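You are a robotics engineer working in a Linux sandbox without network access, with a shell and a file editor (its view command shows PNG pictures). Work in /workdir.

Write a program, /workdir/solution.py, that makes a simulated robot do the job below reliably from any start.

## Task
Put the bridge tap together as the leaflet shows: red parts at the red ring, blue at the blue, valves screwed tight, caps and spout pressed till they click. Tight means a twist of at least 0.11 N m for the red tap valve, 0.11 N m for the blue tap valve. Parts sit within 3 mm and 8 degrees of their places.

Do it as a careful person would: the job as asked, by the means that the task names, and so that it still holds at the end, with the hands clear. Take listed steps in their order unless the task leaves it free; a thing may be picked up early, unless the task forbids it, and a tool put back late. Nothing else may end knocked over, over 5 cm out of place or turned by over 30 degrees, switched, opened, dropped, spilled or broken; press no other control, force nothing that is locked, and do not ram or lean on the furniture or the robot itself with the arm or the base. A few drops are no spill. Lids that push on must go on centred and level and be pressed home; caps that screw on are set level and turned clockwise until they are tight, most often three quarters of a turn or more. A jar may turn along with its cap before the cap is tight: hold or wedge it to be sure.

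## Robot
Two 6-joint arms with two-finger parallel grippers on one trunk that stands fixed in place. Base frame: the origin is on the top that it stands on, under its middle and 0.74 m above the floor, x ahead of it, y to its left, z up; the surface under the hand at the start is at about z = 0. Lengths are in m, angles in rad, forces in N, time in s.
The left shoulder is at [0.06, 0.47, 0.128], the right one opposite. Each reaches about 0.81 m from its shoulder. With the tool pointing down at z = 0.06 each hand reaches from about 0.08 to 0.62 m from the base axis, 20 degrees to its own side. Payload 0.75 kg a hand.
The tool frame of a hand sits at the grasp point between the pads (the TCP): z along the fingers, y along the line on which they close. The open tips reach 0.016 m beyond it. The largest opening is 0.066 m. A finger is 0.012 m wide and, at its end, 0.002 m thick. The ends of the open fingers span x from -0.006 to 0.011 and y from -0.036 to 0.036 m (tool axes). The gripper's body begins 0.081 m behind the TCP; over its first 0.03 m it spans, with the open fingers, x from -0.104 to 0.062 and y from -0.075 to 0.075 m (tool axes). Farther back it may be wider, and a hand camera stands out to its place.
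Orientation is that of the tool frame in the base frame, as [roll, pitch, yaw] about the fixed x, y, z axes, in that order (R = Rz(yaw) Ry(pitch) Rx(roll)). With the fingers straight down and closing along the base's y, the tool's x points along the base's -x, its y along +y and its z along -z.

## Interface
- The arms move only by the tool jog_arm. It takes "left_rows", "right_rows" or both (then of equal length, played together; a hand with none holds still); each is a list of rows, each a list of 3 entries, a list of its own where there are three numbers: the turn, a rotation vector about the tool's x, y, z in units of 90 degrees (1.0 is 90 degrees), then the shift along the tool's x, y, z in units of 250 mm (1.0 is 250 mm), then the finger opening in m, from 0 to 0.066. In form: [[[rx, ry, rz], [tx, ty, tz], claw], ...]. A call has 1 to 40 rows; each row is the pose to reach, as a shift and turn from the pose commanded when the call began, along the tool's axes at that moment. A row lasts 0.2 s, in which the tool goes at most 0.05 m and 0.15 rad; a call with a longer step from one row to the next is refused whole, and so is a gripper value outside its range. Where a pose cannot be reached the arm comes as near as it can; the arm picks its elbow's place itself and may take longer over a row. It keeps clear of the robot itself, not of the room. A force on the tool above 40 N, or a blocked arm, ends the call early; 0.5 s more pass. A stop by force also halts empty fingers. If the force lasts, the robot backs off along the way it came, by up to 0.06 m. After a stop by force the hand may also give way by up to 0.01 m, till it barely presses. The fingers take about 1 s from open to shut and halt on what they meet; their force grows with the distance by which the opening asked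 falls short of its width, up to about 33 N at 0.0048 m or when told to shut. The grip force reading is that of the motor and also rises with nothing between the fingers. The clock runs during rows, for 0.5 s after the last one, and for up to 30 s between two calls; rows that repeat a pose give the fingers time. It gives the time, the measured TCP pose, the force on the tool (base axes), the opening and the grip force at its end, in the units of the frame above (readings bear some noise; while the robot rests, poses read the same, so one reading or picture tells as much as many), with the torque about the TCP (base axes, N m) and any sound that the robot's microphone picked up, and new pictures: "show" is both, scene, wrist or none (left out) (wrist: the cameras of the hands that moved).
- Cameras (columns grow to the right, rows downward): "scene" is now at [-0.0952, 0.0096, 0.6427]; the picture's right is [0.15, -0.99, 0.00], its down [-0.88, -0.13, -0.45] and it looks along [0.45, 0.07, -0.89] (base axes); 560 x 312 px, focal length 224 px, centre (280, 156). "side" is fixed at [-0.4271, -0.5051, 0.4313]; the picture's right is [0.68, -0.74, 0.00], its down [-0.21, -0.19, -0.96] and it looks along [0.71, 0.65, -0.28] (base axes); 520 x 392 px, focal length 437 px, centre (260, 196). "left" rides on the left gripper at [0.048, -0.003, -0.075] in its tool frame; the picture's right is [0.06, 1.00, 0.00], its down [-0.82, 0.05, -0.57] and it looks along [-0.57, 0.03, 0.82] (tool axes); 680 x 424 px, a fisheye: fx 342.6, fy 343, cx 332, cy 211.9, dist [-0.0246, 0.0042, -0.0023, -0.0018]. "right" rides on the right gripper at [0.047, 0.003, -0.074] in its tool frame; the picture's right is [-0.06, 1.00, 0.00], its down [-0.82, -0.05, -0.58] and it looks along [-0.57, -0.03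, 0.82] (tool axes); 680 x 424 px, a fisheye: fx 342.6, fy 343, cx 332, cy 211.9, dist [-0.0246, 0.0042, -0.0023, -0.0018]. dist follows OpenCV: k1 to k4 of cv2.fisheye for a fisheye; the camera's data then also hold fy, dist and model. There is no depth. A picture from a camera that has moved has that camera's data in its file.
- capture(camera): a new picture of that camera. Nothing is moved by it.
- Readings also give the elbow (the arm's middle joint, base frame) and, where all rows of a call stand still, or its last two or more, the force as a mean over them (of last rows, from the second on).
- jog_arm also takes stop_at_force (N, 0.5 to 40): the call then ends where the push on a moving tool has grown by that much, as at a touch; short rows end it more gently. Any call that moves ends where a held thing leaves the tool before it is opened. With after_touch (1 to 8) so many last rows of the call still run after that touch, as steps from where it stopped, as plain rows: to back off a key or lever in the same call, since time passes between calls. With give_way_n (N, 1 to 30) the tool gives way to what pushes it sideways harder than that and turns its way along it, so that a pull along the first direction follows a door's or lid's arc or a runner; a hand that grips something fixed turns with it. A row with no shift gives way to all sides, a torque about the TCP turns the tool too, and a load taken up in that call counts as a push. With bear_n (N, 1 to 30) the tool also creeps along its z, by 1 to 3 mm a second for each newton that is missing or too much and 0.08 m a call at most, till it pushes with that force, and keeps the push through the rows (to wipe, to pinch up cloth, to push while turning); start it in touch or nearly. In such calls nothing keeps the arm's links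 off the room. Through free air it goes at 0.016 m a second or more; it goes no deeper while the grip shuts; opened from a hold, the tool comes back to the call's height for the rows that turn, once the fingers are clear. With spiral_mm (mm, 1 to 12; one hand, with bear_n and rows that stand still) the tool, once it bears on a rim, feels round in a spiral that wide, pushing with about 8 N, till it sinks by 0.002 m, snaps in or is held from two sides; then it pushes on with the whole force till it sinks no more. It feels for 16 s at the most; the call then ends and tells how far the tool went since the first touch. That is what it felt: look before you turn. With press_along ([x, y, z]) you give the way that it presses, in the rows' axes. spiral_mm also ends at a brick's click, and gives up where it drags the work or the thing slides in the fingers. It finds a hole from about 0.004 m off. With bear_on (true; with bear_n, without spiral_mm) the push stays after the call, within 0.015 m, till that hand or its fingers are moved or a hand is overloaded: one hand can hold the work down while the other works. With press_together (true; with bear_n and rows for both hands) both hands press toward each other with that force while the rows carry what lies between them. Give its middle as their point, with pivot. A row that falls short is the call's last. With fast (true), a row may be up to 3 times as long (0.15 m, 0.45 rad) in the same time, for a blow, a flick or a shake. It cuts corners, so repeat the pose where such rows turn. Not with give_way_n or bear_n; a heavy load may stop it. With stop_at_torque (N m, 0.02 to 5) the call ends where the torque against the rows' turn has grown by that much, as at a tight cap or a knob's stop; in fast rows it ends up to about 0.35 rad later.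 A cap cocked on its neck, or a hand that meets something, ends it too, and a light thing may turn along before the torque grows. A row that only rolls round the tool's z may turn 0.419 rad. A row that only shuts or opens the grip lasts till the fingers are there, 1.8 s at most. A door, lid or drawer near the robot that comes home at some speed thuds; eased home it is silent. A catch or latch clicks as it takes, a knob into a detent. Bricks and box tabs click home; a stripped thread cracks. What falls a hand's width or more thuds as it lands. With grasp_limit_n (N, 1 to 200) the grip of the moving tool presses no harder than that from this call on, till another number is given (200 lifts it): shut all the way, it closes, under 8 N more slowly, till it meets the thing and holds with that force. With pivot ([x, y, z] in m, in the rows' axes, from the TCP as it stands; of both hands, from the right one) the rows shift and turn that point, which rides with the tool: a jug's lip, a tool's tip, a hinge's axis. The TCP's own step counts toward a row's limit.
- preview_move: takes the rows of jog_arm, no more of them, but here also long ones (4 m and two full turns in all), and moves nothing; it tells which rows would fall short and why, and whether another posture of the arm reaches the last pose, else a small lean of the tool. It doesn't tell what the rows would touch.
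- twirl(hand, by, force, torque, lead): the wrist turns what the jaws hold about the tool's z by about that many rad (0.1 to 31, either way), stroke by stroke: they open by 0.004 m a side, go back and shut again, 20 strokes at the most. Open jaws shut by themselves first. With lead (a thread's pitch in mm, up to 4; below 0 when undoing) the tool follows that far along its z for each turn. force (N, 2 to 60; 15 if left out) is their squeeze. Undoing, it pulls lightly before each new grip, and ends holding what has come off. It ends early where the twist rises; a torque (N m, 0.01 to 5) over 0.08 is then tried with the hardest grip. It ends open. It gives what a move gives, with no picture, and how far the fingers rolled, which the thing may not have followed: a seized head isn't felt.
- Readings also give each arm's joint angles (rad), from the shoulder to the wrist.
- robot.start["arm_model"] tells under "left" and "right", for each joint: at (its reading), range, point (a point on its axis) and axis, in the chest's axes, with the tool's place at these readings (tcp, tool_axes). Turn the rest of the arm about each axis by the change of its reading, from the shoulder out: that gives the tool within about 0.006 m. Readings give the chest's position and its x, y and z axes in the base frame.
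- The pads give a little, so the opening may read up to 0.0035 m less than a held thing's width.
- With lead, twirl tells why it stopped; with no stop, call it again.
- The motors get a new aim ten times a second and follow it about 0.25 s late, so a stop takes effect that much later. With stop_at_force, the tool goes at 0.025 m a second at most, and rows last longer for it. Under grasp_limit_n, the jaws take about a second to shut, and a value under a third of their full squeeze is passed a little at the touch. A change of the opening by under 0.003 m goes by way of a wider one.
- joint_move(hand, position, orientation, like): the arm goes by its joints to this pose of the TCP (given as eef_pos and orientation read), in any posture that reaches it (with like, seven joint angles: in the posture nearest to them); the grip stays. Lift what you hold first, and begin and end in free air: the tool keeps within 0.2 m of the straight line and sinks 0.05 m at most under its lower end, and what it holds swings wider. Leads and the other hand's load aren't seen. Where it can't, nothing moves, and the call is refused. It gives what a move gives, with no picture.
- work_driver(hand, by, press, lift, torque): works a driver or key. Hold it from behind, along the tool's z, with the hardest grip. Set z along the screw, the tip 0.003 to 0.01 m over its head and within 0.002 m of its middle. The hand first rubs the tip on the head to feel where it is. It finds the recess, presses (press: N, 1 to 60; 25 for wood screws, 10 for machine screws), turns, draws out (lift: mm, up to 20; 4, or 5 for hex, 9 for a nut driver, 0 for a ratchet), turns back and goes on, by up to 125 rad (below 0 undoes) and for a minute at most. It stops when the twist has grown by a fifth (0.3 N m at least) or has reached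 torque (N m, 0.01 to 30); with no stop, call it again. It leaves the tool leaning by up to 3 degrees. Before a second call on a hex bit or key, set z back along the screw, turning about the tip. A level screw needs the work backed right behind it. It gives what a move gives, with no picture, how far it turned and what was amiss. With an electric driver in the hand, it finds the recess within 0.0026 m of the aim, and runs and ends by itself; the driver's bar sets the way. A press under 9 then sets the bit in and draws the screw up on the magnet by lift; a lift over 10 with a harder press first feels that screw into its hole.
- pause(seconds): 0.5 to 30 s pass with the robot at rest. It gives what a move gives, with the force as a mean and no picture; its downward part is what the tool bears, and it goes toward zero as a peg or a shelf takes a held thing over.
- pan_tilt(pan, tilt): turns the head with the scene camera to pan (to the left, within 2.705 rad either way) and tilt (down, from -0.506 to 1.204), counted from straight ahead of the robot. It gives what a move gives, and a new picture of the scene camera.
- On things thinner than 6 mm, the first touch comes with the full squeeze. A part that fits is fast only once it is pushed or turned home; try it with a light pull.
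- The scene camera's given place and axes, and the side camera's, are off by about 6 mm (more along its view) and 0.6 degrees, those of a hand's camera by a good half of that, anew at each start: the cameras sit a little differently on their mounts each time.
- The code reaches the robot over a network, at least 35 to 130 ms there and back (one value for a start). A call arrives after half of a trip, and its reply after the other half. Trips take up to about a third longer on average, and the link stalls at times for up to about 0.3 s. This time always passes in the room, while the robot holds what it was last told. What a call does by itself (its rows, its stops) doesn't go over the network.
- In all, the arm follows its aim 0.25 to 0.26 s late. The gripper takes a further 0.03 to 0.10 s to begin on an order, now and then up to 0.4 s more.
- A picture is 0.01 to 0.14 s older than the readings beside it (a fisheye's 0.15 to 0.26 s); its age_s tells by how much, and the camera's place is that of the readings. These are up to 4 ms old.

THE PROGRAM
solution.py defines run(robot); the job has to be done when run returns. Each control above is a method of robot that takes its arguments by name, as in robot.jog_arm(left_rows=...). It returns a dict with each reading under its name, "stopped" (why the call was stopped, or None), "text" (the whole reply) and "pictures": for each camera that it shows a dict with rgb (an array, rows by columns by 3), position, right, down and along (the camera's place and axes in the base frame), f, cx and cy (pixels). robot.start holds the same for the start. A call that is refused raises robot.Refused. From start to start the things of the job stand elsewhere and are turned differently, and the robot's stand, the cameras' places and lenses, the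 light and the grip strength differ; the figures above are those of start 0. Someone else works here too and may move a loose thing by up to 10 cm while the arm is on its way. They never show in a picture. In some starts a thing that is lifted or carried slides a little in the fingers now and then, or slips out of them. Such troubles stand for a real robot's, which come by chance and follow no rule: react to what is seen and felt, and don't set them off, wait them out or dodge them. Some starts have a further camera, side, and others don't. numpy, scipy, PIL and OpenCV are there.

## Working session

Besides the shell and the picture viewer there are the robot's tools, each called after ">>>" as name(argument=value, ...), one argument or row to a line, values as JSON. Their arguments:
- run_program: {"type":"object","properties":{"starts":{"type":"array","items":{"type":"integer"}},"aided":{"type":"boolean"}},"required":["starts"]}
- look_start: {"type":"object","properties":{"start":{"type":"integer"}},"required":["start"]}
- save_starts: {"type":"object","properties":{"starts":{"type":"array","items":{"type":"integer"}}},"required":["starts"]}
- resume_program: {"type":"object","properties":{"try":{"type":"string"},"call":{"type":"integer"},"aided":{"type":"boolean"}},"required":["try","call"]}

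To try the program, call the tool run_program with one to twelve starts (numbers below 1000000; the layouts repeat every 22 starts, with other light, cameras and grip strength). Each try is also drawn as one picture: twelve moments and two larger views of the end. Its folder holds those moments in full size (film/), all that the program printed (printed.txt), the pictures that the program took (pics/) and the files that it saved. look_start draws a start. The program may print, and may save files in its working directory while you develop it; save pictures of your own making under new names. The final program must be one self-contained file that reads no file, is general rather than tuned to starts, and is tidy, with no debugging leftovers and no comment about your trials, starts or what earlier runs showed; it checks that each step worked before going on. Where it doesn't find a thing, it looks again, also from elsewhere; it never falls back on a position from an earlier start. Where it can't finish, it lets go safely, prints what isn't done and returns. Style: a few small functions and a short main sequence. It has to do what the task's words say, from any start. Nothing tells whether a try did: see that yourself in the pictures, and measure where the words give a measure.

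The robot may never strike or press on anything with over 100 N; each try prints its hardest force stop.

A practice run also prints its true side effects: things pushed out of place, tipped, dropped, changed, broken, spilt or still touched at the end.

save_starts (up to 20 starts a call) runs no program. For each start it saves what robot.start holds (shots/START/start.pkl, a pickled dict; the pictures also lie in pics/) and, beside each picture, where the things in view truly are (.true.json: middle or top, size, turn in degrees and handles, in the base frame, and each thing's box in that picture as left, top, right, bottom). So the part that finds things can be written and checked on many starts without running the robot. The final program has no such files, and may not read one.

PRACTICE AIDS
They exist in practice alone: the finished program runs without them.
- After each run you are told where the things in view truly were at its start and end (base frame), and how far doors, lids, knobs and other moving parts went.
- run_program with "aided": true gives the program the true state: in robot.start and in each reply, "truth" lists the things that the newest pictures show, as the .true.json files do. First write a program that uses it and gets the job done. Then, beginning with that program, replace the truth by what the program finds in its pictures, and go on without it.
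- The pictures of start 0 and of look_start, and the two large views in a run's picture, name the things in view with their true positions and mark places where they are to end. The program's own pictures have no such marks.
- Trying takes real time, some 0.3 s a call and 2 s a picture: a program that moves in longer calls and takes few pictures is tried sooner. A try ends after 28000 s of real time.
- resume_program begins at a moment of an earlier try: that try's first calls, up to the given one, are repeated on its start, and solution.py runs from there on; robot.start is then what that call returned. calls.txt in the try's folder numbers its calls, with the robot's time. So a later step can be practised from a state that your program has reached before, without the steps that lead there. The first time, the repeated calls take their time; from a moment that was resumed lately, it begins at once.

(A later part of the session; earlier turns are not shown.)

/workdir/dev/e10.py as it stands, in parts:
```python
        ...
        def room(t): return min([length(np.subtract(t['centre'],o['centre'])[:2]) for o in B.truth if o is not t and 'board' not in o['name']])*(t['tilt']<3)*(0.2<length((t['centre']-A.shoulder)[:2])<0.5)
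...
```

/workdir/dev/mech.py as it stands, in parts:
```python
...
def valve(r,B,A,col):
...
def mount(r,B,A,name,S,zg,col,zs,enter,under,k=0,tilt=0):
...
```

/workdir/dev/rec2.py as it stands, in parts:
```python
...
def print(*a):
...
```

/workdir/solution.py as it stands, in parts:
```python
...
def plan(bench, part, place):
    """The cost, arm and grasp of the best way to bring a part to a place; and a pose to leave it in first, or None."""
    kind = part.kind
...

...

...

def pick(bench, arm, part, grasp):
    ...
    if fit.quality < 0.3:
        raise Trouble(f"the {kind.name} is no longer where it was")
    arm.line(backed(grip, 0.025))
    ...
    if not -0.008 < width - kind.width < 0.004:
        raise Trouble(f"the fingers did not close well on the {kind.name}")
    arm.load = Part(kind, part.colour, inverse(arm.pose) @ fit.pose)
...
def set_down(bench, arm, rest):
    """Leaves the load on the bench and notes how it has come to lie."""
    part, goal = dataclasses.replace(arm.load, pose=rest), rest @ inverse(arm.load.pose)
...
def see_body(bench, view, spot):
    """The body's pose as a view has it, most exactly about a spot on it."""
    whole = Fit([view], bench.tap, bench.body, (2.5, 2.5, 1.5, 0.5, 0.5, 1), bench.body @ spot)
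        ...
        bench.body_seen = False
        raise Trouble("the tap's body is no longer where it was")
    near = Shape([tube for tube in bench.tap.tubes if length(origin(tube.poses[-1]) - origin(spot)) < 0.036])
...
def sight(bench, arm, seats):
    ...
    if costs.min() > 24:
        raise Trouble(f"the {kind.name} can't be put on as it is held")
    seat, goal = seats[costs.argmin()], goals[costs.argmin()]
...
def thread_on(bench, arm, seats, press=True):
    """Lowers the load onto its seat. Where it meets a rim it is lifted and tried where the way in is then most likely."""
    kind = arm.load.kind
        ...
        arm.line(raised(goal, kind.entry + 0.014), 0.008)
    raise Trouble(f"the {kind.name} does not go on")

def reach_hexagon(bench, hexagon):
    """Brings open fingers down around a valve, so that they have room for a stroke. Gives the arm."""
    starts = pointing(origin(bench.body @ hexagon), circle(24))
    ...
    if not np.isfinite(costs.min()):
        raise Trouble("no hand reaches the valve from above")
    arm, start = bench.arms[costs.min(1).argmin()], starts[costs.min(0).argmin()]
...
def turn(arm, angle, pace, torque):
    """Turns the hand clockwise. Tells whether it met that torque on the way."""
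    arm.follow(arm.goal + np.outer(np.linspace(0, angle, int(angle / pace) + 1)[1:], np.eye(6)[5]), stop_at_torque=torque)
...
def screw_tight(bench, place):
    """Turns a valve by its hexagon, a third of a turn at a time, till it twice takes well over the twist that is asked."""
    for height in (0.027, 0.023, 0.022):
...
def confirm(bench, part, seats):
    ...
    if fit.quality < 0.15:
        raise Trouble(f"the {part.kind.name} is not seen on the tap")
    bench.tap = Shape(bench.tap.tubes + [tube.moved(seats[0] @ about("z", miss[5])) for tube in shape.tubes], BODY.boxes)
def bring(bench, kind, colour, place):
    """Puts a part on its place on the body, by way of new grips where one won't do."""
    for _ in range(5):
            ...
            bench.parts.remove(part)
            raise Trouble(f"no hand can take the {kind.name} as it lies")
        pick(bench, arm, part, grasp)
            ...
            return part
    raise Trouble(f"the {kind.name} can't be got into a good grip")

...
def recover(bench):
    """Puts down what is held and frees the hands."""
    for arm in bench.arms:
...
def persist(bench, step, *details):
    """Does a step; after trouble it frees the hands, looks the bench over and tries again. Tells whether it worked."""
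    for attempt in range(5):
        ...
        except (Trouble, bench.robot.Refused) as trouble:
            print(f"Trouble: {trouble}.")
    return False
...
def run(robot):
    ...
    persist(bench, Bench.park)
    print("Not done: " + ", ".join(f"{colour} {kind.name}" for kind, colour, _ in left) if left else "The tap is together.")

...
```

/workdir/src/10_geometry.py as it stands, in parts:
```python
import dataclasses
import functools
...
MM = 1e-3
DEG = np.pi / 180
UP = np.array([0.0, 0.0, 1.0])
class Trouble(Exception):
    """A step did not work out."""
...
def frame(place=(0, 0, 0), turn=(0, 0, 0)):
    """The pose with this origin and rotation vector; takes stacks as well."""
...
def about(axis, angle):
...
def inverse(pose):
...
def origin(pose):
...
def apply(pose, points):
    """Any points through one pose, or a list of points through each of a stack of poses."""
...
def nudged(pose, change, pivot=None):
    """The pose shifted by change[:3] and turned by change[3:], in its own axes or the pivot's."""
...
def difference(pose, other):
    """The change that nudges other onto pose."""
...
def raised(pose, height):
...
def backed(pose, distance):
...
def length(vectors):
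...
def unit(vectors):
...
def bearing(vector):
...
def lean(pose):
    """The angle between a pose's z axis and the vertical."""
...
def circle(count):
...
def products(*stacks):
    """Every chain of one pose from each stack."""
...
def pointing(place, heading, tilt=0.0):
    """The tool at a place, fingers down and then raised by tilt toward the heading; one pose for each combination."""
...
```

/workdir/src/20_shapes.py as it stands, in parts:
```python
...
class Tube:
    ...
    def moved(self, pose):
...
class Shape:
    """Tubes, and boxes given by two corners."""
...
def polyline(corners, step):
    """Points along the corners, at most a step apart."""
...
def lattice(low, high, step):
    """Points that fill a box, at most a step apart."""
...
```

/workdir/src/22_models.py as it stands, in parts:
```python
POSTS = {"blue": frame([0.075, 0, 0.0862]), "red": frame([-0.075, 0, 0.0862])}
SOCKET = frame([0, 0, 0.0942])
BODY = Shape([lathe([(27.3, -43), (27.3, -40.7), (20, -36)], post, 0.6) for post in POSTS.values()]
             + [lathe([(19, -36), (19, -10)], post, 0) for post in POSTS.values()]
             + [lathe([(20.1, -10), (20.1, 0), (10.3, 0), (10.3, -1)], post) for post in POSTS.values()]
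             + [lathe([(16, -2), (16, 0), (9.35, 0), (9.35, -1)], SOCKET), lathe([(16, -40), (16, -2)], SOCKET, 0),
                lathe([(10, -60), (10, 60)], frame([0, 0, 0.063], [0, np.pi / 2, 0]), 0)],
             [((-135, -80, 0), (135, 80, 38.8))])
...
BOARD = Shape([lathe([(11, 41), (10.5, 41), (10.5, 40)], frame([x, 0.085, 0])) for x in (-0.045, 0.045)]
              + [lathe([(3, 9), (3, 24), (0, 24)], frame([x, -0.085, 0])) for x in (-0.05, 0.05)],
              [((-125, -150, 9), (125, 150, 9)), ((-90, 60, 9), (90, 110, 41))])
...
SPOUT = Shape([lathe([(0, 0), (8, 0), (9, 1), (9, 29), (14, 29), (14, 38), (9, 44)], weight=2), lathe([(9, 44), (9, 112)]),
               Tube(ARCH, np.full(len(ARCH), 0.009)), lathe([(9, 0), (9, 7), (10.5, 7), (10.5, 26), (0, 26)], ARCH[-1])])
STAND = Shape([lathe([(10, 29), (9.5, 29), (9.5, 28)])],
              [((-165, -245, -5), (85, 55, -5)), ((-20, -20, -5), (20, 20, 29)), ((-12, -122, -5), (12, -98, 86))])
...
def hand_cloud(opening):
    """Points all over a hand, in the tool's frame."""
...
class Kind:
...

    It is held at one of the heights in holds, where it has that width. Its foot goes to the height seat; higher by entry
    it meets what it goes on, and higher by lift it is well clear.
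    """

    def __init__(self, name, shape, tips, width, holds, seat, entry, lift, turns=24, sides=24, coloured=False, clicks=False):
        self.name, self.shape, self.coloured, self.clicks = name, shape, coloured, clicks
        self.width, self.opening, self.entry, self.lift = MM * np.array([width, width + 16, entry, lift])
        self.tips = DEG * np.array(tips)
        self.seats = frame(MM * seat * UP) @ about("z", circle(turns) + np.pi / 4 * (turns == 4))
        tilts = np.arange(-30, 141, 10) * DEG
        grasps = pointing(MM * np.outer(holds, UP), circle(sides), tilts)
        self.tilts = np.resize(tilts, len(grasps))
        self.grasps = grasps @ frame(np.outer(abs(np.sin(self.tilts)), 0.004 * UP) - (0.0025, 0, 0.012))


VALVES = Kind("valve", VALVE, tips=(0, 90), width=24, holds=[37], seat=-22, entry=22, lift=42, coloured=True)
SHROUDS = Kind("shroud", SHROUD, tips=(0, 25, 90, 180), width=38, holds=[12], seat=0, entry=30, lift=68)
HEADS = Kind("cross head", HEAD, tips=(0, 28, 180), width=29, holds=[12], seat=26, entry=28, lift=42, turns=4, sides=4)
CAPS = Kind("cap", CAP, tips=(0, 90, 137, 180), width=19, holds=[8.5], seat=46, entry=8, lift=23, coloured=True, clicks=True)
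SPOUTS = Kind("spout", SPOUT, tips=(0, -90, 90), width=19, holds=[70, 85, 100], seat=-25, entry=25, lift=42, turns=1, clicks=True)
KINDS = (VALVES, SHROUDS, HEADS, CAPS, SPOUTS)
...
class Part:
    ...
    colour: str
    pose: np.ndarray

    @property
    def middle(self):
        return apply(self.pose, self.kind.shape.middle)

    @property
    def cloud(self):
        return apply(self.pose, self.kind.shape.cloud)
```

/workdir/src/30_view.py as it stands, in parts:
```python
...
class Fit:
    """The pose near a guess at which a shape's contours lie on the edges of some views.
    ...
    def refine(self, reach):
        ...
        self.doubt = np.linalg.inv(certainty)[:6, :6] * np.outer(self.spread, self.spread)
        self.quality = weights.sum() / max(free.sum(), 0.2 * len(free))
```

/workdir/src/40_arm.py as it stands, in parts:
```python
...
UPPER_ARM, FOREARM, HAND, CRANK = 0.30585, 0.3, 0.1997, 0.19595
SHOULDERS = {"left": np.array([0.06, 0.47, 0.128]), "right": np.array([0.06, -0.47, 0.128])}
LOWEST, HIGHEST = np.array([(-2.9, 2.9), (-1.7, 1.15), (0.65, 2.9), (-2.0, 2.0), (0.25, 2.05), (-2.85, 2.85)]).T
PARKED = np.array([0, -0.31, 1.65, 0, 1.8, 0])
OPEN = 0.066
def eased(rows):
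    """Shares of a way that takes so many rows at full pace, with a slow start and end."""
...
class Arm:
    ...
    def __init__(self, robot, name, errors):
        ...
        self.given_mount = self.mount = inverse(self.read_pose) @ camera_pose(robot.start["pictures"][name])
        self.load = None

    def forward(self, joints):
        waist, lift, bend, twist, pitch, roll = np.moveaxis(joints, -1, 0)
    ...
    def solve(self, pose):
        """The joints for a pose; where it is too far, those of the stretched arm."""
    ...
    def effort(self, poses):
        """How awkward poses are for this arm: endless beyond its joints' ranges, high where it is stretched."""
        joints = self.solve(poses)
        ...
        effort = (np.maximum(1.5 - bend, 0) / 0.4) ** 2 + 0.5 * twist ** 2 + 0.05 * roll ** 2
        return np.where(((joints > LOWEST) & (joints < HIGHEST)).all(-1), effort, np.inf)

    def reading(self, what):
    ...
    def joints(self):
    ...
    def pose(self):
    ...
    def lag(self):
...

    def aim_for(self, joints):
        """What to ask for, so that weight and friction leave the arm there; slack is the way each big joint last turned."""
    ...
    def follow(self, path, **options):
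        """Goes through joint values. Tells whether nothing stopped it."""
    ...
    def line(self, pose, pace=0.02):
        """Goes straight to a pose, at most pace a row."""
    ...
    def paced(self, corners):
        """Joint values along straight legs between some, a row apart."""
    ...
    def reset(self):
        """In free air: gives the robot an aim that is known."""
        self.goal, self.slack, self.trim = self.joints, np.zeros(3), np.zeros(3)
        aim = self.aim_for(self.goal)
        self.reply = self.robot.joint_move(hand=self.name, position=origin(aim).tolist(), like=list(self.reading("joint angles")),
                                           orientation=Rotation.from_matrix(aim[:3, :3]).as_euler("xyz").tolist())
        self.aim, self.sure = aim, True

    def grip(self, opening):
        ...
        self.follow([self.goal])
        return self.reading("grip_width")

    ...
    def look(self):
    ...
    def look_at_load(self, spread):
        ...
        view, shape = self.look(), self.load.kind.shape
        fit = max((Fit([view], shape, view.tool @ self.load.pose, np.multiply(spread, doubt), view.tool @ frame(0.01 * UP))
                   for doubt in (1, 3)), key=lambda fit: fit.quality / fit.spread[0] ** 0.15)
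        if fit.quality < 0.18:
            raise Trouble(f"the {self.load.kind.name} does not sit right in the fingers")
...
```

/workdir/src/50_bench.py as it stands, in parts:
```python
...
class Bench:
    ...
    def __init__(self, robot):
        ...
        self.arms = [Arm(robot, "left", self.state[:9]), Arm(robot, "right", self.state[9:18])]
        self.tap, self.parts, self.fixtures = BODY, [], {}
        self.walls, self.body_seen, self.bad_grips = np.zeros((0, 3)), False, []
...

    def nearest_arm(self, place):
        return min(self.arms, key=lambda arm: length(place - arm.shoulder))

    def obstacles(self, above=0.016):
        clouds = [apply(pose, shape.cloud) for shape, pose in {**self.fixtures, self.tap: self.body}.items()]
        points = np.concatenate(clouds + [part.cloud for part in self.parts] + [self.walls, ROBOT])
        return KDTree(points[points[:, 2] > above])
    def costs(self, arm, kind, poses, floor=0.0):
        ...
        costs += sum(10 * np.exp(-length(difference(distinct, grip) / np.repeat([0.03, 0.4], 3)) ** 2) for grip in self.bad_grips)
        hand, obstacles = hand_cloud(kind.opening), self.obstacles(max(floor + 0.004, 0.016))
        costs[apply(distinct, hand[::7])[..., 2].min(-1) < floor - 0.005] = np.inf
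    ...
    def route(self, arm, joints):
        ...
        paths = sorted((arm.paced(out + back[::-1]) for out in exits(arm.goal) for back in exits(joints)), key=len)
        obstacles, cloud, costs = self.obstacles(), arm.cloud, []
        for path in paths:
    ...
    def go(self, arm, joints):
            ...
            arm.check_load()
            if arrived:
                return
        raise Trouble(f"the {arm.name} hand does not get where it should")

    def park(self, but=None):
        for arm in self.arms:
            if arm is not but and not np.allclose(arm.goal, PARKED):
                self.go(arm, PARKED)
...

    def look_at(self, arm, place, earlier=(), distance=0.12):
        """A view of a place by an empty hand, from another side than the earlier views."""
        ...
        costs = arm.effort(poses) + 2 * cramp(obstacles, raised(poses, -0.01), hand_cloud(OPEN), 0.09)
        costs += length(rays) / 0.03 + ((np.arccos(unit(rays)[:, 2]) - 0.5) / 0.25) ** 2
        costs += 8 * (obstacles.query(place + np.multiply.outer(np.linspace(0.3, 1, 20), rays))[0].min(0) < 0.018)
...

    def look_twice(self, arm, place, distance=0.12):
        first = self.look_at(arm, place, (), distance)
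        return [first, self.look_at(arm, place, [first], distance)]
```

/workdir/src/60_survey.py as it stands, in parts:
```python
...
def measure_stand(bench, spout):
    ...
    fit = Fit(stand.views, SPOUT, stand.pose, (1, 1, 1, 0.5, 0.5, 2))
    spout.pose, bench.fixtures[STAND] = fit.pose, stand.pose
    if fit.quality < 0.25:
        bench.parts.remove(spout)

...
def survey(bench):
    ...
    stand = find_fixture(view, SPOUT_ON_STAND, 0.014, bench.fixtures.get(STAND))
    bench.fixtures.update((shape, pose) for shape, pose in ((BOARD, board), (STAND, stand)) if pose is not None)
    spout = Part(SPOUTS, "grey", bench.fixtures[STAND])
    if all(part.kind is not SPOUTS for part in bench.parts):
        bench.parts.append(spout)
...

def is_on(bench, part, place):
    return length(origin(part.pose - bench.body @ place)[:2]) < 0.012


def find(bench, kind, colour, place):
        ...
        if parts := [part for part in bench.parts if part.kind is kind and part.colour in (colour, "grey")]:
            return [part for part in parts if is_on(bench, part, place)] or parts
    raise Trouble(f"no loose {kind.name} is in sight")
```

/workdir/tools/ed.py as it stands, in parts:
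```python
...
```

View /workdir/v/a.png

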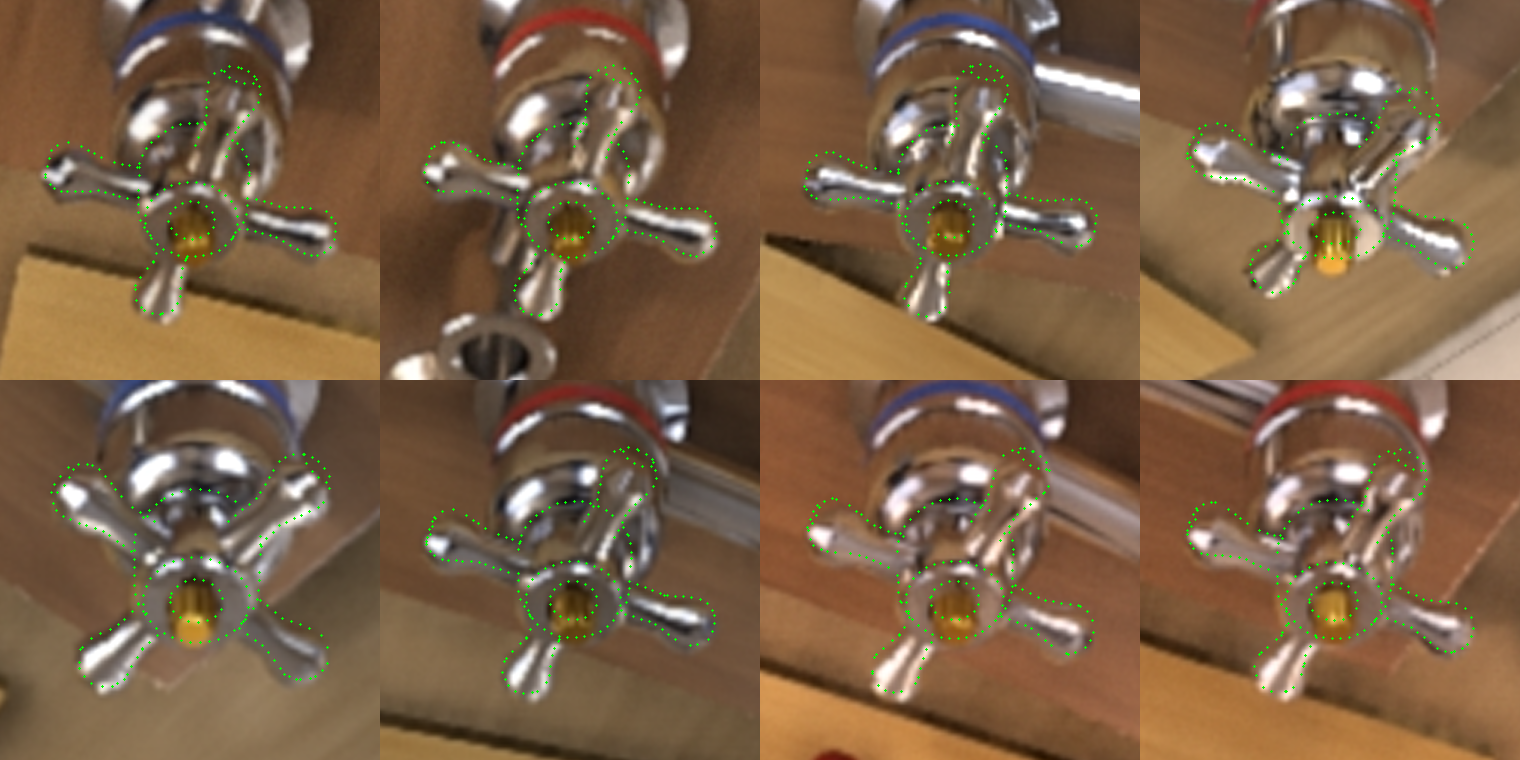

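```bash
cd /workdir; cp -r src old/src_023; cat > src/70_work.py <<'E'


# ---------------------------------------------------------------- taking and moving parts

def rests(bench, shape, turns):
    """Poses in which a shape, turned in one of some ways, can be left on a free level spot."""
    turns = frame(-apply(turns, [shape.middle])[:, 0]) @ turns
    turns = raised(turns, -apply(turns, shape.cloud)[..., 2].min(1))
    poses = products(frame(lattice((0.1, -0.35, 0.005), (0.45, 0.5, 0.005), 0.035)), turns)
    gaps = bench.obstacles(None, -1).query(apply(poses, shape.cloud[::11]), distance_upper_bound=0.03)[0].min(1)
    return poses[np.argsort(np.random.default_rng(0).random(len(poses)) * MM - np.minimum(gaps, 0.03))[:150]]


def lying(kind):
    """The ways to leave a part: upright, or on its side, from where it may drop onto its foot."""
    return products(about("z", circle(12)), about("y", DEG * np.array([-90, 90] if kind is SPOUTS else [0, 80, 90])))


def grasp_costs(bench, part, poses, floor=0.0):
    """For each arm, each of some poses of a part and each grasp, how hard it is to take or leave the part so."""
    kind = part.kind
    own = [cramp(KDTree(kind.shape.cloud), backed(kind.grasps, way), hand_cloud(kind.opening), -1) for way in (0, 0.025, 0.05)]
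    bench.parts.remove(part)
    costs = [bench.costs(arm, kind, poses[:, None] @ kind.grasps, floor) for arm in bench.arms]
    bench.parts.append(part)
    return costs + np.max(own, 0)


def seat_costs(bench, kind):
    """The spout may go in pointing elsewhere, at the cost of turning it afterwards, which needs room."""
    if kind is not SPOUTS:
        return np.zeros(len(kind.seats))
    angles = bearing(kind.seats[:, :, 0])
    sweep = apply(bench.body @ SOCKET @ about("z", np.outer(angles, np.linspace(0.1, 1, 10))), SPOUT.tubes[-1].grid[-2])
    return (angles != 0) * (6 + abs(angles) + 30 * (bench.obstacles(None).query(sweep)[0].min((1, 2)) < 0.008))


def plan(bench, part, place):
    """The cost, arm and grasp of the best way to bring a part to a place; and a pose to leave it in first, or None."""
    kind = part.kind
    take = grasp_costs(bench, part, part.pose[None], part.cloud[:, 2].min()) + kind.imbalance
    put = (grasp_costs(bench, part, bench.body @ place @ kind.seats) + seat_costs(bench, kind)[:, None]).min(1, keepdims=True)
    put += kind.imbalance + (kind.tilts / (0.35 if kind is HEADS else 0.6)) ** 2
    total, stops = take + put, [None]
    if total.min() > kind.detour + 5:
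        stops += list(rests(bench, kind.shape, lying(kind)))
        between = grasp_costs(bench, part, np.array(stops[1:]), 0.005)
        onward = (between + put).min((0, 2), keepdims=True).clip(0, 30) + 3 * lean(np.array(stops[1:]))[:, None]
        total = np.concatenate([total, kind.detour + take + between + onward / 2], 1)
    arm, stop, grasp = np.unravel_index(total.argmin(), total.shape)
    return total.min(), part, bench.arms[arm], kind.grasps[grasp], stops[stop]


def take_hold(bench, arm, part, grasp):
    """Takes a last look at a part and grips it. Gives the tool's goal."""
    kind = part.kind
    arm.claw = kind.opening
    bench.travel(arm, backed(part.pose @ grasp, 0.05))
    fit = Fit([arm.look()], kind.shape, part.pose, (3, 3, 2, 0.5, 0.5, 2))
    bench.parts.remove(part)
    grip = fit.pose @ grasp
    arm.shunned.append(grip)
    if fit.quality < 0.28:
        raise Trouble(f"the {kind.name} is no longer where it was")
    arm.line(backed(grip, 0.025))
    arm.correct()
    arm.line(grip, 0.012)
    if length(arm.lag) > 0.0025:
        arm.correct()
        arm.line(grip)
    if abs(arm.grip(0) - kind.width) > 0.0045:
        raise Trouble(f"the fingers did not close well on the {kind.name}")
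    arm.shunned.pop()
    arm.load = Part(kind, part.colour, inverse(arm.pose) @ fit.pose)
    arm.load.pose[1, 3] -= apply(arm.load.pose, origin(grasp))[1]
    return grip


def pick(bench, arm, part, grasp):
    arm.line(raised(take_hold(bench, arm, part, grasp), part.kind.lift), 0.007)
    if part.kind is not SPOUTS:
        arm.look_at_load((2, 0.7, 1.5, 1, 2.5, 2))


def let_go(arm):
    """Opens the fingers a little and draws the hand back. Gives the part that was held, where it was left."""
    part, arm.load = arm.load and dataclasses.replace(arm.load, pose=arm.pose @ arm.load.pose), None
    arm.grip(min(arm.reading("grip_width") + 0.016, OPEN))
    arm.goal, arm.trim = arm.joints, np.zeros(3)
    arm.line(backed(arm.pose, 0.05), 0.012)
    return part


def lower(arm, goal, end, force, step=0.003):
    """Goes down in steps to a height over a goal, or till the load bears with some force or clicks. Gives the height reached."""
    for height in np.r_[np.arange(origin(arm.forward(arm.goal) - goal)[2] - step, end + MM, -step), end]:
        arm.line(raised(goal, height), 0.003)
        arm.load.clicked = any(sound in arm.reply["text"] for sound in ("snap", "click"))
        if arm.load.clicked or arm.lag[2] > 0.002 and arm.reading("force")[2] > force:
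            break
    return origin(arm.pose - goal)[2]


def set_down(bench, arm, rest):
    """Leaves the load on the bench and notes how it has come to lie."""
    goal = rest @ inverse(arm.load.pose)
    bench.travel(arm, raised(goal, 0.03))
    arm.line(raised(goal, 0.011), 0.006)
    lower(arm, goal, -0.015, 7)
    inspect(bench, examine(bench, let_go(arm).middle))


# ---------------------------------------------------------------- putting parts on

def see_body(bench, view, spot):
    """The body's pose as a view has it, most exactly about a spot on it."""
    whole = Fit([view], bench.tap, bench.body, (2.5, 2.5, 1.5, 0.5, 0.5, 1), bench.body @ spot)
    if whole.quality < 0.22:
        bench.body_seen = False
        raise Trouble("the tap's body is no longer where it was")
    near = Shape([tube for tube in bench.tap.tubes if length(origin(tube.poses[-1]) - origin(spot)) < 0.036])
    return Fit([view], near, whole.pose, (1, 1, 0.7, 0.3, 0.3, 0.3), whole.pose @ spot).pose


def views_of_tap(bench, arm, spot, *stance):
    """Two views of a spot on the body, with the cameras' poses in the body's frame."""
    views = bench.look_twice(arm, origin(bench.body @ spot), *stance)
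    for view in views:
        seen = Fit([view], bench.tap, bench.body, (3, 3, 2, 0.7, 0.7, 1), bench.body @ spot)
        if seen.quality > 0.33:
            bench.learn(arm, seen)
        view.pose = inverse(seen.pose) @ view.pose
    return views


def sight(bench, arm, seat):
    """Brings the load near its seat, so that the hand's camera sees both. Gives the tool's pose that would seat it."""
    kind, goal = arm.load.kind, bench.body @ seat @ inverse(arm.load.pose)
    top = raised(seat, kind.lift - 0.016)
    shifts = np.outer(np.arange(-0.04, 0.12, 0.008), unit(np.cross(UP, goal[:3, 1])))
    poses = products(frame(shifts), raised(goal, kind.lift + np.array([0, 0.02, 0.04])))
    costs = arm.effort(poses) + cramp(bench.obstacles(arm), poses, arm.cloud, 0) + length(origin(poses - goal)) / 0.04
    bench.travel(arm, poses[np.argmin(costs + abs(origin(inverse(poses) @ bench.body @ top)[:, 0] - 0.034) / 0.008)])
    goal = see_body(bench, arm.look_at_load((1, 0.5, 1, 0.7, 1.5, 1)), top) @ seat @ inverse(arm.load.pose)
    arm.line(raised(goal, max(origin(arm.pose - goal)[2], kind.lift) - 0.002))
    return goal


def watch(bench, arm):
    """The other hand's camera measures where the held spout is. Gives its pose in the body's frame."""
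    views = views_of_tap(bench, bench.other(arm), raised(SOCKET, 0.015), 0.15, 1.0)
    tool = inverse(bench.body) @ arm.pose
    fit = best_fit(views, SPOUT, tool @ arm.load.pose, (4, 3, 4, 2, 3, 2), tool)
    if fit.quality < 0.15:
        raise Trouble("the spout does not sit right in the fingers")
    arm.load.pose = inverse(tool) @ fit.pose
    return fit.pose


def sight_spout(bench, arm, seat):
    """The spout hides its socket from the hand that holds it, so it is brought down under the other hand's eye."""
    goal = bench.body @ seat @ inverse(arm.load.pose)
    if length(origin(arm.pose - goal)) > SPOUTS.lift:
        bench.travel(arm, raised(goal, SPOUTS.lift))
    for _ in range(4):
        miss = difference(watch(bench, arm), raised(seat, SPOUTS.entry + 0.012))
        goal = bench.body @ seat @ inverse(arm.load.pose)
        if length(miss[:3]) < 0.008 and length(miss[3:]) < 3 * DEG:
            break
        arm.line(raised(goal, max(miss[2], 0) + SPOUTS.entry + 0.015), 0.008)
        arm.line(raised(goal, SPOUTS.entry + 0.012), 0.008)
    return goal


def best_seat(bench, arm, place):
    kind = arm.load.kind
    goals = bench.body @ place @ kind.seats @ inverse(arm.load.pose)
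    costs = bench.costs(arm, kind, goals) + seat_costs(bench, kind) + 0.3 * length(difference(goals, arm.pose))
    if costs.min() > 30:
        raise Trouble(f"the {kind.name} can't be put on as it is held")
    return place @ kind.seats[costs.argmin()]


def press(arm, goal):
    return lower(arm, goal, *((-0.025, 22) if arm.load.kind.clicks else (-0.006, 10)), 0.004)


def thread_on(bench, arm, seat):
    """Lowers the load onto its seat. Where it meets a rim it is lifted and tried where the way in is then most likely."""
    kind = arm.load.kind
    loosely = kind is SPOUTS and abs(bearing(seat[:, 0])) > DEG
    offsets = np.random.default_rng(0).normal(size=(600, 3)) * (0.002, 0.002, 0)
    covered, chances = np.exp(-(length(offsets - offsets[:, None]) / 0.0016) ** 4), np.ones(len(offsets))
    for attempt in range(18):
        if attempt % 3 == 0 or kind is SPOUTS:
            seated = (sight_spout if kind is SPOUTS else sight)(bench, arm, seat)
            chances **= 0.5
        goal = frame(offsets[np.argmax(covered @ chances)] * (attempt > 0)) @ seated
        arm.line(raised(goal, kind.entry + 0.007), 0.006)
        arm.correct(0.6)
        height = lower(arm, goal, kind.entry - 0.012, 8)
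        chances *= 1 - 0.8 * np.exp(-(length(offsets - origin(arm.pose - seated) * (1, 1, 0)) / 0.0016) ** 4)
        if height < kind.entry - 0.005 and not arm.load.clicked:
            if kind is not SPOUTS or is_in(watch(bench, arm), seat, kind):
                height = lower(arm, goal, 0.006, 7) if loosely else press(arm, goal)
                if kind is SPOUTS or height < 0.008 and not kind.clicks:
                    return
        if arm.load.clicked:
            return
        arm.line(raised(goal, kind.entry + 0.014), 0.008)
    raise Trouble(f"the {kind.name} does not go on")


def bring(bench, kind, colour, place):
    """Puts a part on its place on the body, by way of new grips where one won't do."""
    for _ in range(5):
        cost, part, arm, grasp, rest = min((plan(bench, part, place) for part in find(bench, kind, colour, place)), key=lambda way: way[0])
        if cost > 70:
            bench.parts.remove(part)
            raise Trouble(f"no hand can take the {kind.name} as it lies")
        pick(bench, arm, part, grasp)
        if rest is None:
            thread_on(bench, arm, best_seat(bench, arm, place))
            bench.parts.append(let_go(arm))
            return bench.parts[-1]
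        set_down(bench, arm, rest)
    raise Trouble(f"the {kind.name} can't be got into a good grip")


# ---------------------------------------------------------------- making parts fast

STROKE, TIGHT = 2 * np.pi / 3, 0.11


def reach_hexagon(bench, hexagon):
    """Brings open fingers down around a valve, so that they have room for a stroke. Gives the arm."""
    starts = pointing(origin(bench.body @ hexagon), circle(24))
    strokes = starts[:, None] @ about("z", np.linspace(0, STROKE + 0.3, 9))
    costs = np.array([bench.costs(arm, VALVES, strokes).max(1) for arm in bench.arms])
    if not np.isfinite(costs.min()):
        raise Trouble("no hand reaches the valve from above")
    arm, start = bench.arms[costs.min(1).argmin()], starts[costs.min(0).argmin()]
    arm.claw = VALVES.opening
    bench.travel(arm, raised(start, 0.05))
    start[:3, 3] = origin(see_body(bench, arm.look(), hexagon) @ hexagon)
    arm.line(raised(start, 0.02))
    arm.correct()
    arm.line(start, 0.01)
    return arm


def turn(arm, angle, pace, torque):
    """Turns the hand clockwise. Tells whether it met that torque on the way."""
    arm.follow(arm.goal + np.outer(np.linspace(0, angle, int(angle / pace) + 1)[1:], np.eye(6)[5]), stop_at_torque=torque)
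    return "torque" in (arm.reply["stopped"] or "")


def screw_tight(bench, valve, place):
    """Turns a valve by its hexagon, a third of a turn at a time, till it twice takes well over the twist that is asked."""
    for height in (0.027, 0.023, 0.022):
        arm = reach_hexagon(bench, raised(place, height))
        start = arm.goal
        for _ in range(13):
            if abs(arm.grip(0) - VALVES.width) > 0.0025:
                break
            valve.fast = turn(arm, STROKE, 0.13, 1.4 * TIGHT) and turn(arm, 0.3, 0.03, 1.8 * TIGHT)
            if not arm.sure:
                break
            arm.grip(VALVES.opening)
            arm.follow(arm.paced([arm.goal, start]))
        let_go(arm)
        if valve.fast:
            return


def adjust(bench, part, seat):
    """Grips a part that is on its place, turns it toward its seat as far as one grip allows, and there presses it home."""
    kind, shares = part.kind, np.linspace(0, 1, 9)
    angle = difference(bench.body @ seat, part.pose)[5]
    costs = np.maximum.accumulate(grasp_costs(bench, part, part.pose @ about("z", shares * angle)), 1)
    costs += ((shares < 1) * (28 - 20 * shares))[:, None] + (kind.tilts / 0.6) ** 2
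    index, stop, grasp = np.unravel_index(costs.argmin(), costs.shape)
    if costs.min() > 50:
        raise Trouble(f"no hand can take the {kind.name} where it sits")
    arm = bench.arms[index]
    grip = take_hold(bench, arm, part, kind.grasps[grasp])
    turns = np.outer(eased(abs(angle) / 0.06) * shares[stop] * angle, np.eye(6)[5])
    way = nudged(grip, turns, backed(grip, -kind.depth) @ frame([0.0025, 0, 0]) @ frame(turn=difference(np.eye(4), grip)[3:]))
    if arm.follow(arm.solve(way)) and shares[stop] == 1:
        press(arm, raised(way[-1], origin(bench.body @ seat - part.pose)[2]))
        arm.load.fast = True
    bench.parts.append(let_go(arm))
    return bench.parts[-1]


def measure(bench, part, seats):
    """Looks from two sides at a part on the tap. Gives the nearest of some seats and how far the part is off it."""
    arm, shape = min(bench.arms, key=lambda arm: length(origin(arm.pose) - part.middle)), part.kind.shape
    guess = seats[0] @ about("z", bearing((inverse(bench.body @ seats[0]) @ part.pose)[:, 0]))
    stance = (raised(SOCKET, 0.015), 0.15, 0.9) if shape is SPOUT else (guess @ frame(shape.middle), 0.09 + shape.size / 2)
    fit = best_fit(views_of_tap(bench, arm, *stance), shape, guess, (0.7, 0.7, 2.5, 1.5, 1.5, 5))
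    if fit.quality < 0.25:
        bench.parts.remove(part)
        raise Trouble(f"the {part.kind.name} is not seen on the tap")
    part.pose, misses = bench.body @ fit.pose, difference(fit.pose, seats)
    return seats[length(misses).argmin()], misses[length(misses).argmin()]


def install(bench, kind, colour, place):
    """Brings a part to its place, makes it fast, and checks that it sits right."""
    seats = raised(place, -0.006 * (kind is VALVES)) @ kind.seats[:1 if kind is SPOUTS else None]
    part = find(bench, kind, colour, place)[0]
    for _ in range(6):
        if not is_in(part.pose, bench.body @ seats[0], kind):
            part = bring(bench, kind, colour, place)
        if kind is VALVES:
            screw_tight(bench, part, place)
        seat, miss = measure(bench, part, seats)
        aligned = kind not in (HEADS, SPOUTS) or abs(miss[5]) < 4.5 * DEG
        if aligned and miss[2] < 0.004 and (part.fast or kind in (SHROUDS, HEADS)):
            return bench.mount(part, seat @ about("z", miss[5]))
        if kind is not VALVES and is_in(part.pose, bench.body @ seat, kind):
            part = adjust(bench, part, seat if not aligned else seat @ about("z", miss[5]))
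    raise Trouble(f"the {kind.name} does not sit right on the tap")


# ---------------------------------------------------------------- the job

def recover(bench):
    """Puts down what is held and frees the hands."""
    for arm in bench.arms:
        if load := arm.load:
            as_held = pointing((0, 0, 0), circle(6), (0, 0.4)) @ load.pose
            poses = rests(bench, load.kind.shape, np.r_[lying(load.kind), as_held])
            costs = bench.costs(arm, load.kind, poses @ inverse(load.pose), 0.005)
            set_down(bench, arm, poses[np.argmin(costs + 10 * length(poses[:, 2, :3] - lying(load.kind)[0, 2, :3]) % 19.99)])
        elif arm.claw < OPEN and not np.allclose(arm.goal, PARKED):
            let_go(arm)


def persist(bench, step, *details):
    """Does a step; after trouble it frees the hands, looks the bench over and tries again. Tells whether it worked."""
    for attempt in range(8):
        try:
            if attempt:
                recover(bench)
                survey(bench)
            step(bench, *details)
            return True
        except (Trouble, bench.robot.Refused) as trouble:
            print(f"Trouble: {trouble}.")
    return False


STEPS = [(kind, colour, post) for kind in KINDS[:4] for colour, post in POSTS.items()] + [(SPOUTS, "middle", SOCKET)]


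def run(robot):
    bench = Bench(robot)
    get_ready(bench)
    left = list(itertools.dropwhile(lambda step: persist(bench, install, *step), STEPS))
    persist(bench, recover)
    persist(bench, Bench.park)
    print("Not done: " + ", ".join(f"{colour} {kind.name}" for kind, colour, _ in left) if left else "The tap is together.")
E
cd tools; python3 - <<'E'
from ed import sub
sub('70','.clicked','.fast',0)
sub('70','''    way = nudged(grip, turns, backed(grip, -kind.depth) @ frame([0.0025, 0, 0]) @ frame(turn=difference(np.eye(4), grip)[3:]))''','''    way = nudged(grip, turns, frame(apply(grip @ inverse(kind.grasps[grasp]), origin(kind.grasps[grasp]) * UP)))''')
sub('70','''            set_down(bench, arm, poses[np.argmin(costs + 10 * length(poses[:, 2, :3] - lying(load.kind)[0, 2, :3]) % 19.99)])''','''            unsteady = 1 - (abs(poses[:, 2, 0]) if load.kind is SPOUTS else poses[:, 2, 2])
            set_down(bench, arm, poses[np.argmin(costs + 10 * np.sqrt(abs(unsteady)))])''')
sub('22','''    It is held at one of the heights in holds, where it has that width. Its foot goes to the height seat; higher by entry
    it meets what it goes on, and higher by lift it is well clear.''','''    It is held at one of the heights in holds, where it has that width, with the fingertips reaching past by bite. Its foot
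    goes to the height seat; higher by entry it meets what it goes on, and higher by lift it is well clear.
    imbalance is the cost of each grasp for the part's weight slowly turning it between the pads.''')
sub('22','holds, seat, entry, lift, turns=24, sides=24, coloured','holds, seat, entry, lift, turns=24, bite=4, coloured')
sub('22','circle(sides)','circle(turns)')
sub('22','- (0.0025, 0, 0.012))\n','- MM * np.array([2.5, 0, 16 - bite]))\n        self.imbalance = (np.cross(grasps[:, :3, 1], shape.middle)[:, 2] / 0.004) ** 2\n')
sub('22','width=24, holds=[37]','width=22.5, holds=[37]')
sub('22','[width, width + 16,','[width, width + 17,')
sub('22','width=29, holds=[12], seat=26, entry=28, lift=42, turns=4, sides=4','width=29, holds=[10], seat=26, entry=28, lift=42, turns=4')
sub('22','width=19, holds=[70, 85, 100], seat=-25, entry=25, lift=42, turns=1,','width=18, holds=[70, 85, 100], seat=-25, entry=25, lift=80, bite=12,')
sub('22','0.0125]','0.013]')
sub('22','''    pose: np.ndarray

''','''    pose: np.ndarray
    fast: bool = False

''')
sub('30','''        self.quality = weights.sum() / max(free.sum(), 0.2 * len(free))
''','''        self.quality = weights.sum() / max(free.sum(), 0.2 * len(free))


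def best_fit(views, shape, guess, spread, pivot=None):
    """A fit near the guess, or one farther off if that is clearly better."""
    near, far = (Fit(views, shape, guess, np.multiply(spread, doubt), pivot) for doubt in (1, 3))
    return far if far.quality > 1.18 * near.quality else near
''')
sub('40','''        fit = max((Fit([view], shape, view.tool @ self.load.pose, np.multiply(spread, doubt), view.tool @ frame(0.01 * UP))
                   for doubt in (1, 3)), key=lambda fit: fit.quality / fit.spread[0] ** 0.15)
''','''        fit = best_fit([view], shape, view.tool @ self.load.pose, spread, view.tool @ frame(0.01 * UP))
''')
sub('40','        self.load = None\n\n    def forward','        self.load, self.shunned = None, []\n\n    def forward')
sub('40','''high where it is stretched."""''','''high where it is stretched or has failed."""''')
sub('40','''        return np.where(((joints > LOWEST) & (joints < HIGHEST)).all(-1), effort, np.inf)''','''        effort += sum(12 * np.exp(-length(difference(poses, pose) / np.repeat([0.03, 0.4], 3)) ** 2) for pose in self.shunned)
        play = np.minimum(joints - LOWEST, HIGHEST - joints).min(-1)
        return np.where(play > 0, effort + 8 * np.maximum(1 - play / 0.18, 0) ** 2, np.inf)''')
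sub('40','[(-2.9, 2.9), (-1.7, 1.15), (0.65, 2.9), (-2.0, 2.0), (0.25, 2.05), (-2.85, 2.85)]','[(-2.9, 2.9), (-1.7, 1.17), (0.55, 3.0), (-2.1, 2.1), (0.2, 2.1), (-2.95, 2.95)]')
sub('40','''    def aim_for(self''','''    @property
    def bulk(self):
        """Points around the hand, its load and the forearm, as far as the other arm has to keep off."""
        waist, lift = self.joints[:2]
        elbow = self.shoulder + apply(about("z", waist) @ about("y", lift + CRANK), UPPER_ARM * UP)
        forearm = polyline([origin(backed(self.pose, HAND)), elbow], 0.02)
        shell = unit(lattice((-1, -1, -1), (1, 1, 1), 1))[:, None]
        return np.concatenate([*(apply(self.pose, self.cloud[::2]) + 0.025 * shell), *(forearm + 0.065 * shell)])

    def aim_for(self''')
sub('40','''        self.reply = self.robot.joint_move(hand=self.name, position=origin(aim).tolist(), like=list(self.reading("joint angles")),
                                           orientation=Rotation.from_matrix(aim[:3, :3]).as_euler("xyz").tolist())
        self.aim, self.sure = aim, True
''','''        with contextlib.suppress(self.robot.Refused):
            self.reply = self.robot.joint_move(hand=self.name, position=origin(aim).tolist(), like=list(self.reading("joint angles")),
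                                               orientation=Rotation.from_matrix(aim[:3, :3]).as_euler("xyz").tolist())
            self.aim, self.sure = aim, True
''')
sub('40','gives the robot an aim that is known.','gives the robot an aim that is known, if it takes one there.')
sub('10','import dataclasses','import contextlib\nimport dataclasses')
sub('50','self.tap, self.parts, self.fixtures = BODY, [], {}','self.tap, self.mounted, self.parts, self.fixtures = BODY, {}, [], {}')
sub('50','''    def nearest_arm(self''','''    def mount(self, part, seat):
        """Counts a part as a piece of the tap."""
        self.parts.remove(part)
        self.mounted[part] = seat
        self.tap = Shape(BODY.tubes + [tube.moved(seat) for part, seat in self.mounted.items() for tube in part.kind.shape.tubes], BODY.boxes)

    def other(self, arm):
        return self.arms[arm is self.arms[0]]

    def nearest_arm(self''')
sub('50','def obstacles(self, above=0.016):\n','def obstacles(self, arm, above=0.016):\n        """Points on all that is in an arm\'s way."""\n')
sub('50',"[self.walls, ROBOT])","[self.walls, ROBOT] + ([self.other(arm).bulk] if arm else []))")
sub('50','self.obstacles(max(','self.obstacles(arm, max(')
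sub('50','self.obstacles()','self.obstacles(arm)',0)
sub('50','''            if arrived:
                return
        raise''','''            if arrived and arm.sure:
                return
        arm.shunned.append(arm.forward(joints))
        raise''')
sub('50','if arm is not but and not np.all','if arm is not but and not arm.load and not np.all')
sub('50','earlier=(), distance=0.12):','earlier=(), distance=0.12, slant=0.5):')
sub('50','[:, 2]) - 0.5) / 0.25','[:, 2]) - slant) / 0.25')
sub('50','''    def look_twice(self, arm, place, distance=0.12):
        first = self.look_at(arm, place, (), distance)
        return [first, self.look_at(arm, place, [first], distance)]''','''    def look_twice(self, arm, place, *stance):
        first = self.look_at(arm, place, (), *stance)
        return [first, self.look_at(arm, place, [first], *stance)]''')
sub('60','''def is_on(bench, part, place):
    return length(origin(part.pose - bench.body @ place)[:2]) < 0.012
''','''def is_in(pose, seat, kind):
    """Whether a part at that pose has found the way to its seat."""
    miss = origin(pose - seat)
    return length(miss[:2]) < 0.007 and miss[2] < 0.7 * kind.entry and lean(pose) < 10 * DEG
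''')
sub('60','if is_on(bench, part, place)] or parts','if length(origin(part.pose - bench.body @ place)[:2]) < 0.015] or parts')
sub('60','''    spout.pose, bench.fixtures[STAND] = fit.pose, stand.pose
    if fit.quality < 0.25:
        bench.parts.remove(spout)''','''    if fit.quality > 0.27:
        spout.pose, bench.fixtures[STAND] = fit.pose, stand.pose
    else:
        bench.parts.remove(spout)''')
sub('60','''    bench.fixtures.update((shape, pose) for shape, pose in ((BOARD, board), (STAND, stand)) if pose is not None)
    spout = Part(SPOUTS, "grey", bench.fixtures[STAND])
    if all(part.kind is not SPOUTS for part in bench.parts):''','''    bench.fixtures = {BOARD: board, STAND: stand, **bench.fixtures}
    spout = Part(SPOUTS, "grey", bench.fixtures[STAND] if stand is None else stand)
    if all(part.kind is not SPOUTS for part in [*bench.parts, *bench.mounted]):''')
E
grep -n "obstacles(" ../src/*.py | cut -c1-150
```

```text
../src/50_bench.py:72:    def obstacles(self, arm, above=0.016):
../src/50_bench.py:84:        hand, obstacles = hand_cloud(kind.opening), self.obstacles(arm, max(floor + 0.004, 0.016))
../src/50_bench.py:97:        obstacles, cloud, costs = self.obstacles(arm), arm.cloud, []
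../src/50_bench.py:131:        rays, obstacles = origin(poses @ arm.mount) - place, self.obstacles(arm)
../src/70_work.py:10:    gaps = bench.obstacles(None, -1).query(apply(poses, shape.cloud[::11]), distance_upper_bound=0.03)[0].min(1)
../src/70_work.py:35:    return (angles != 0) * (6 + abs(angles) + 30 * (bench.obstacles(None).query(sweep)[0].min((1, 2)) < 0.008))
../src/70_work.py:142:    costs = arm.effort(poses) + cramp(bench.obstacles(arm), poses, arm.cloud, 0) + length(origin(poses - goal)) / 0.04
```

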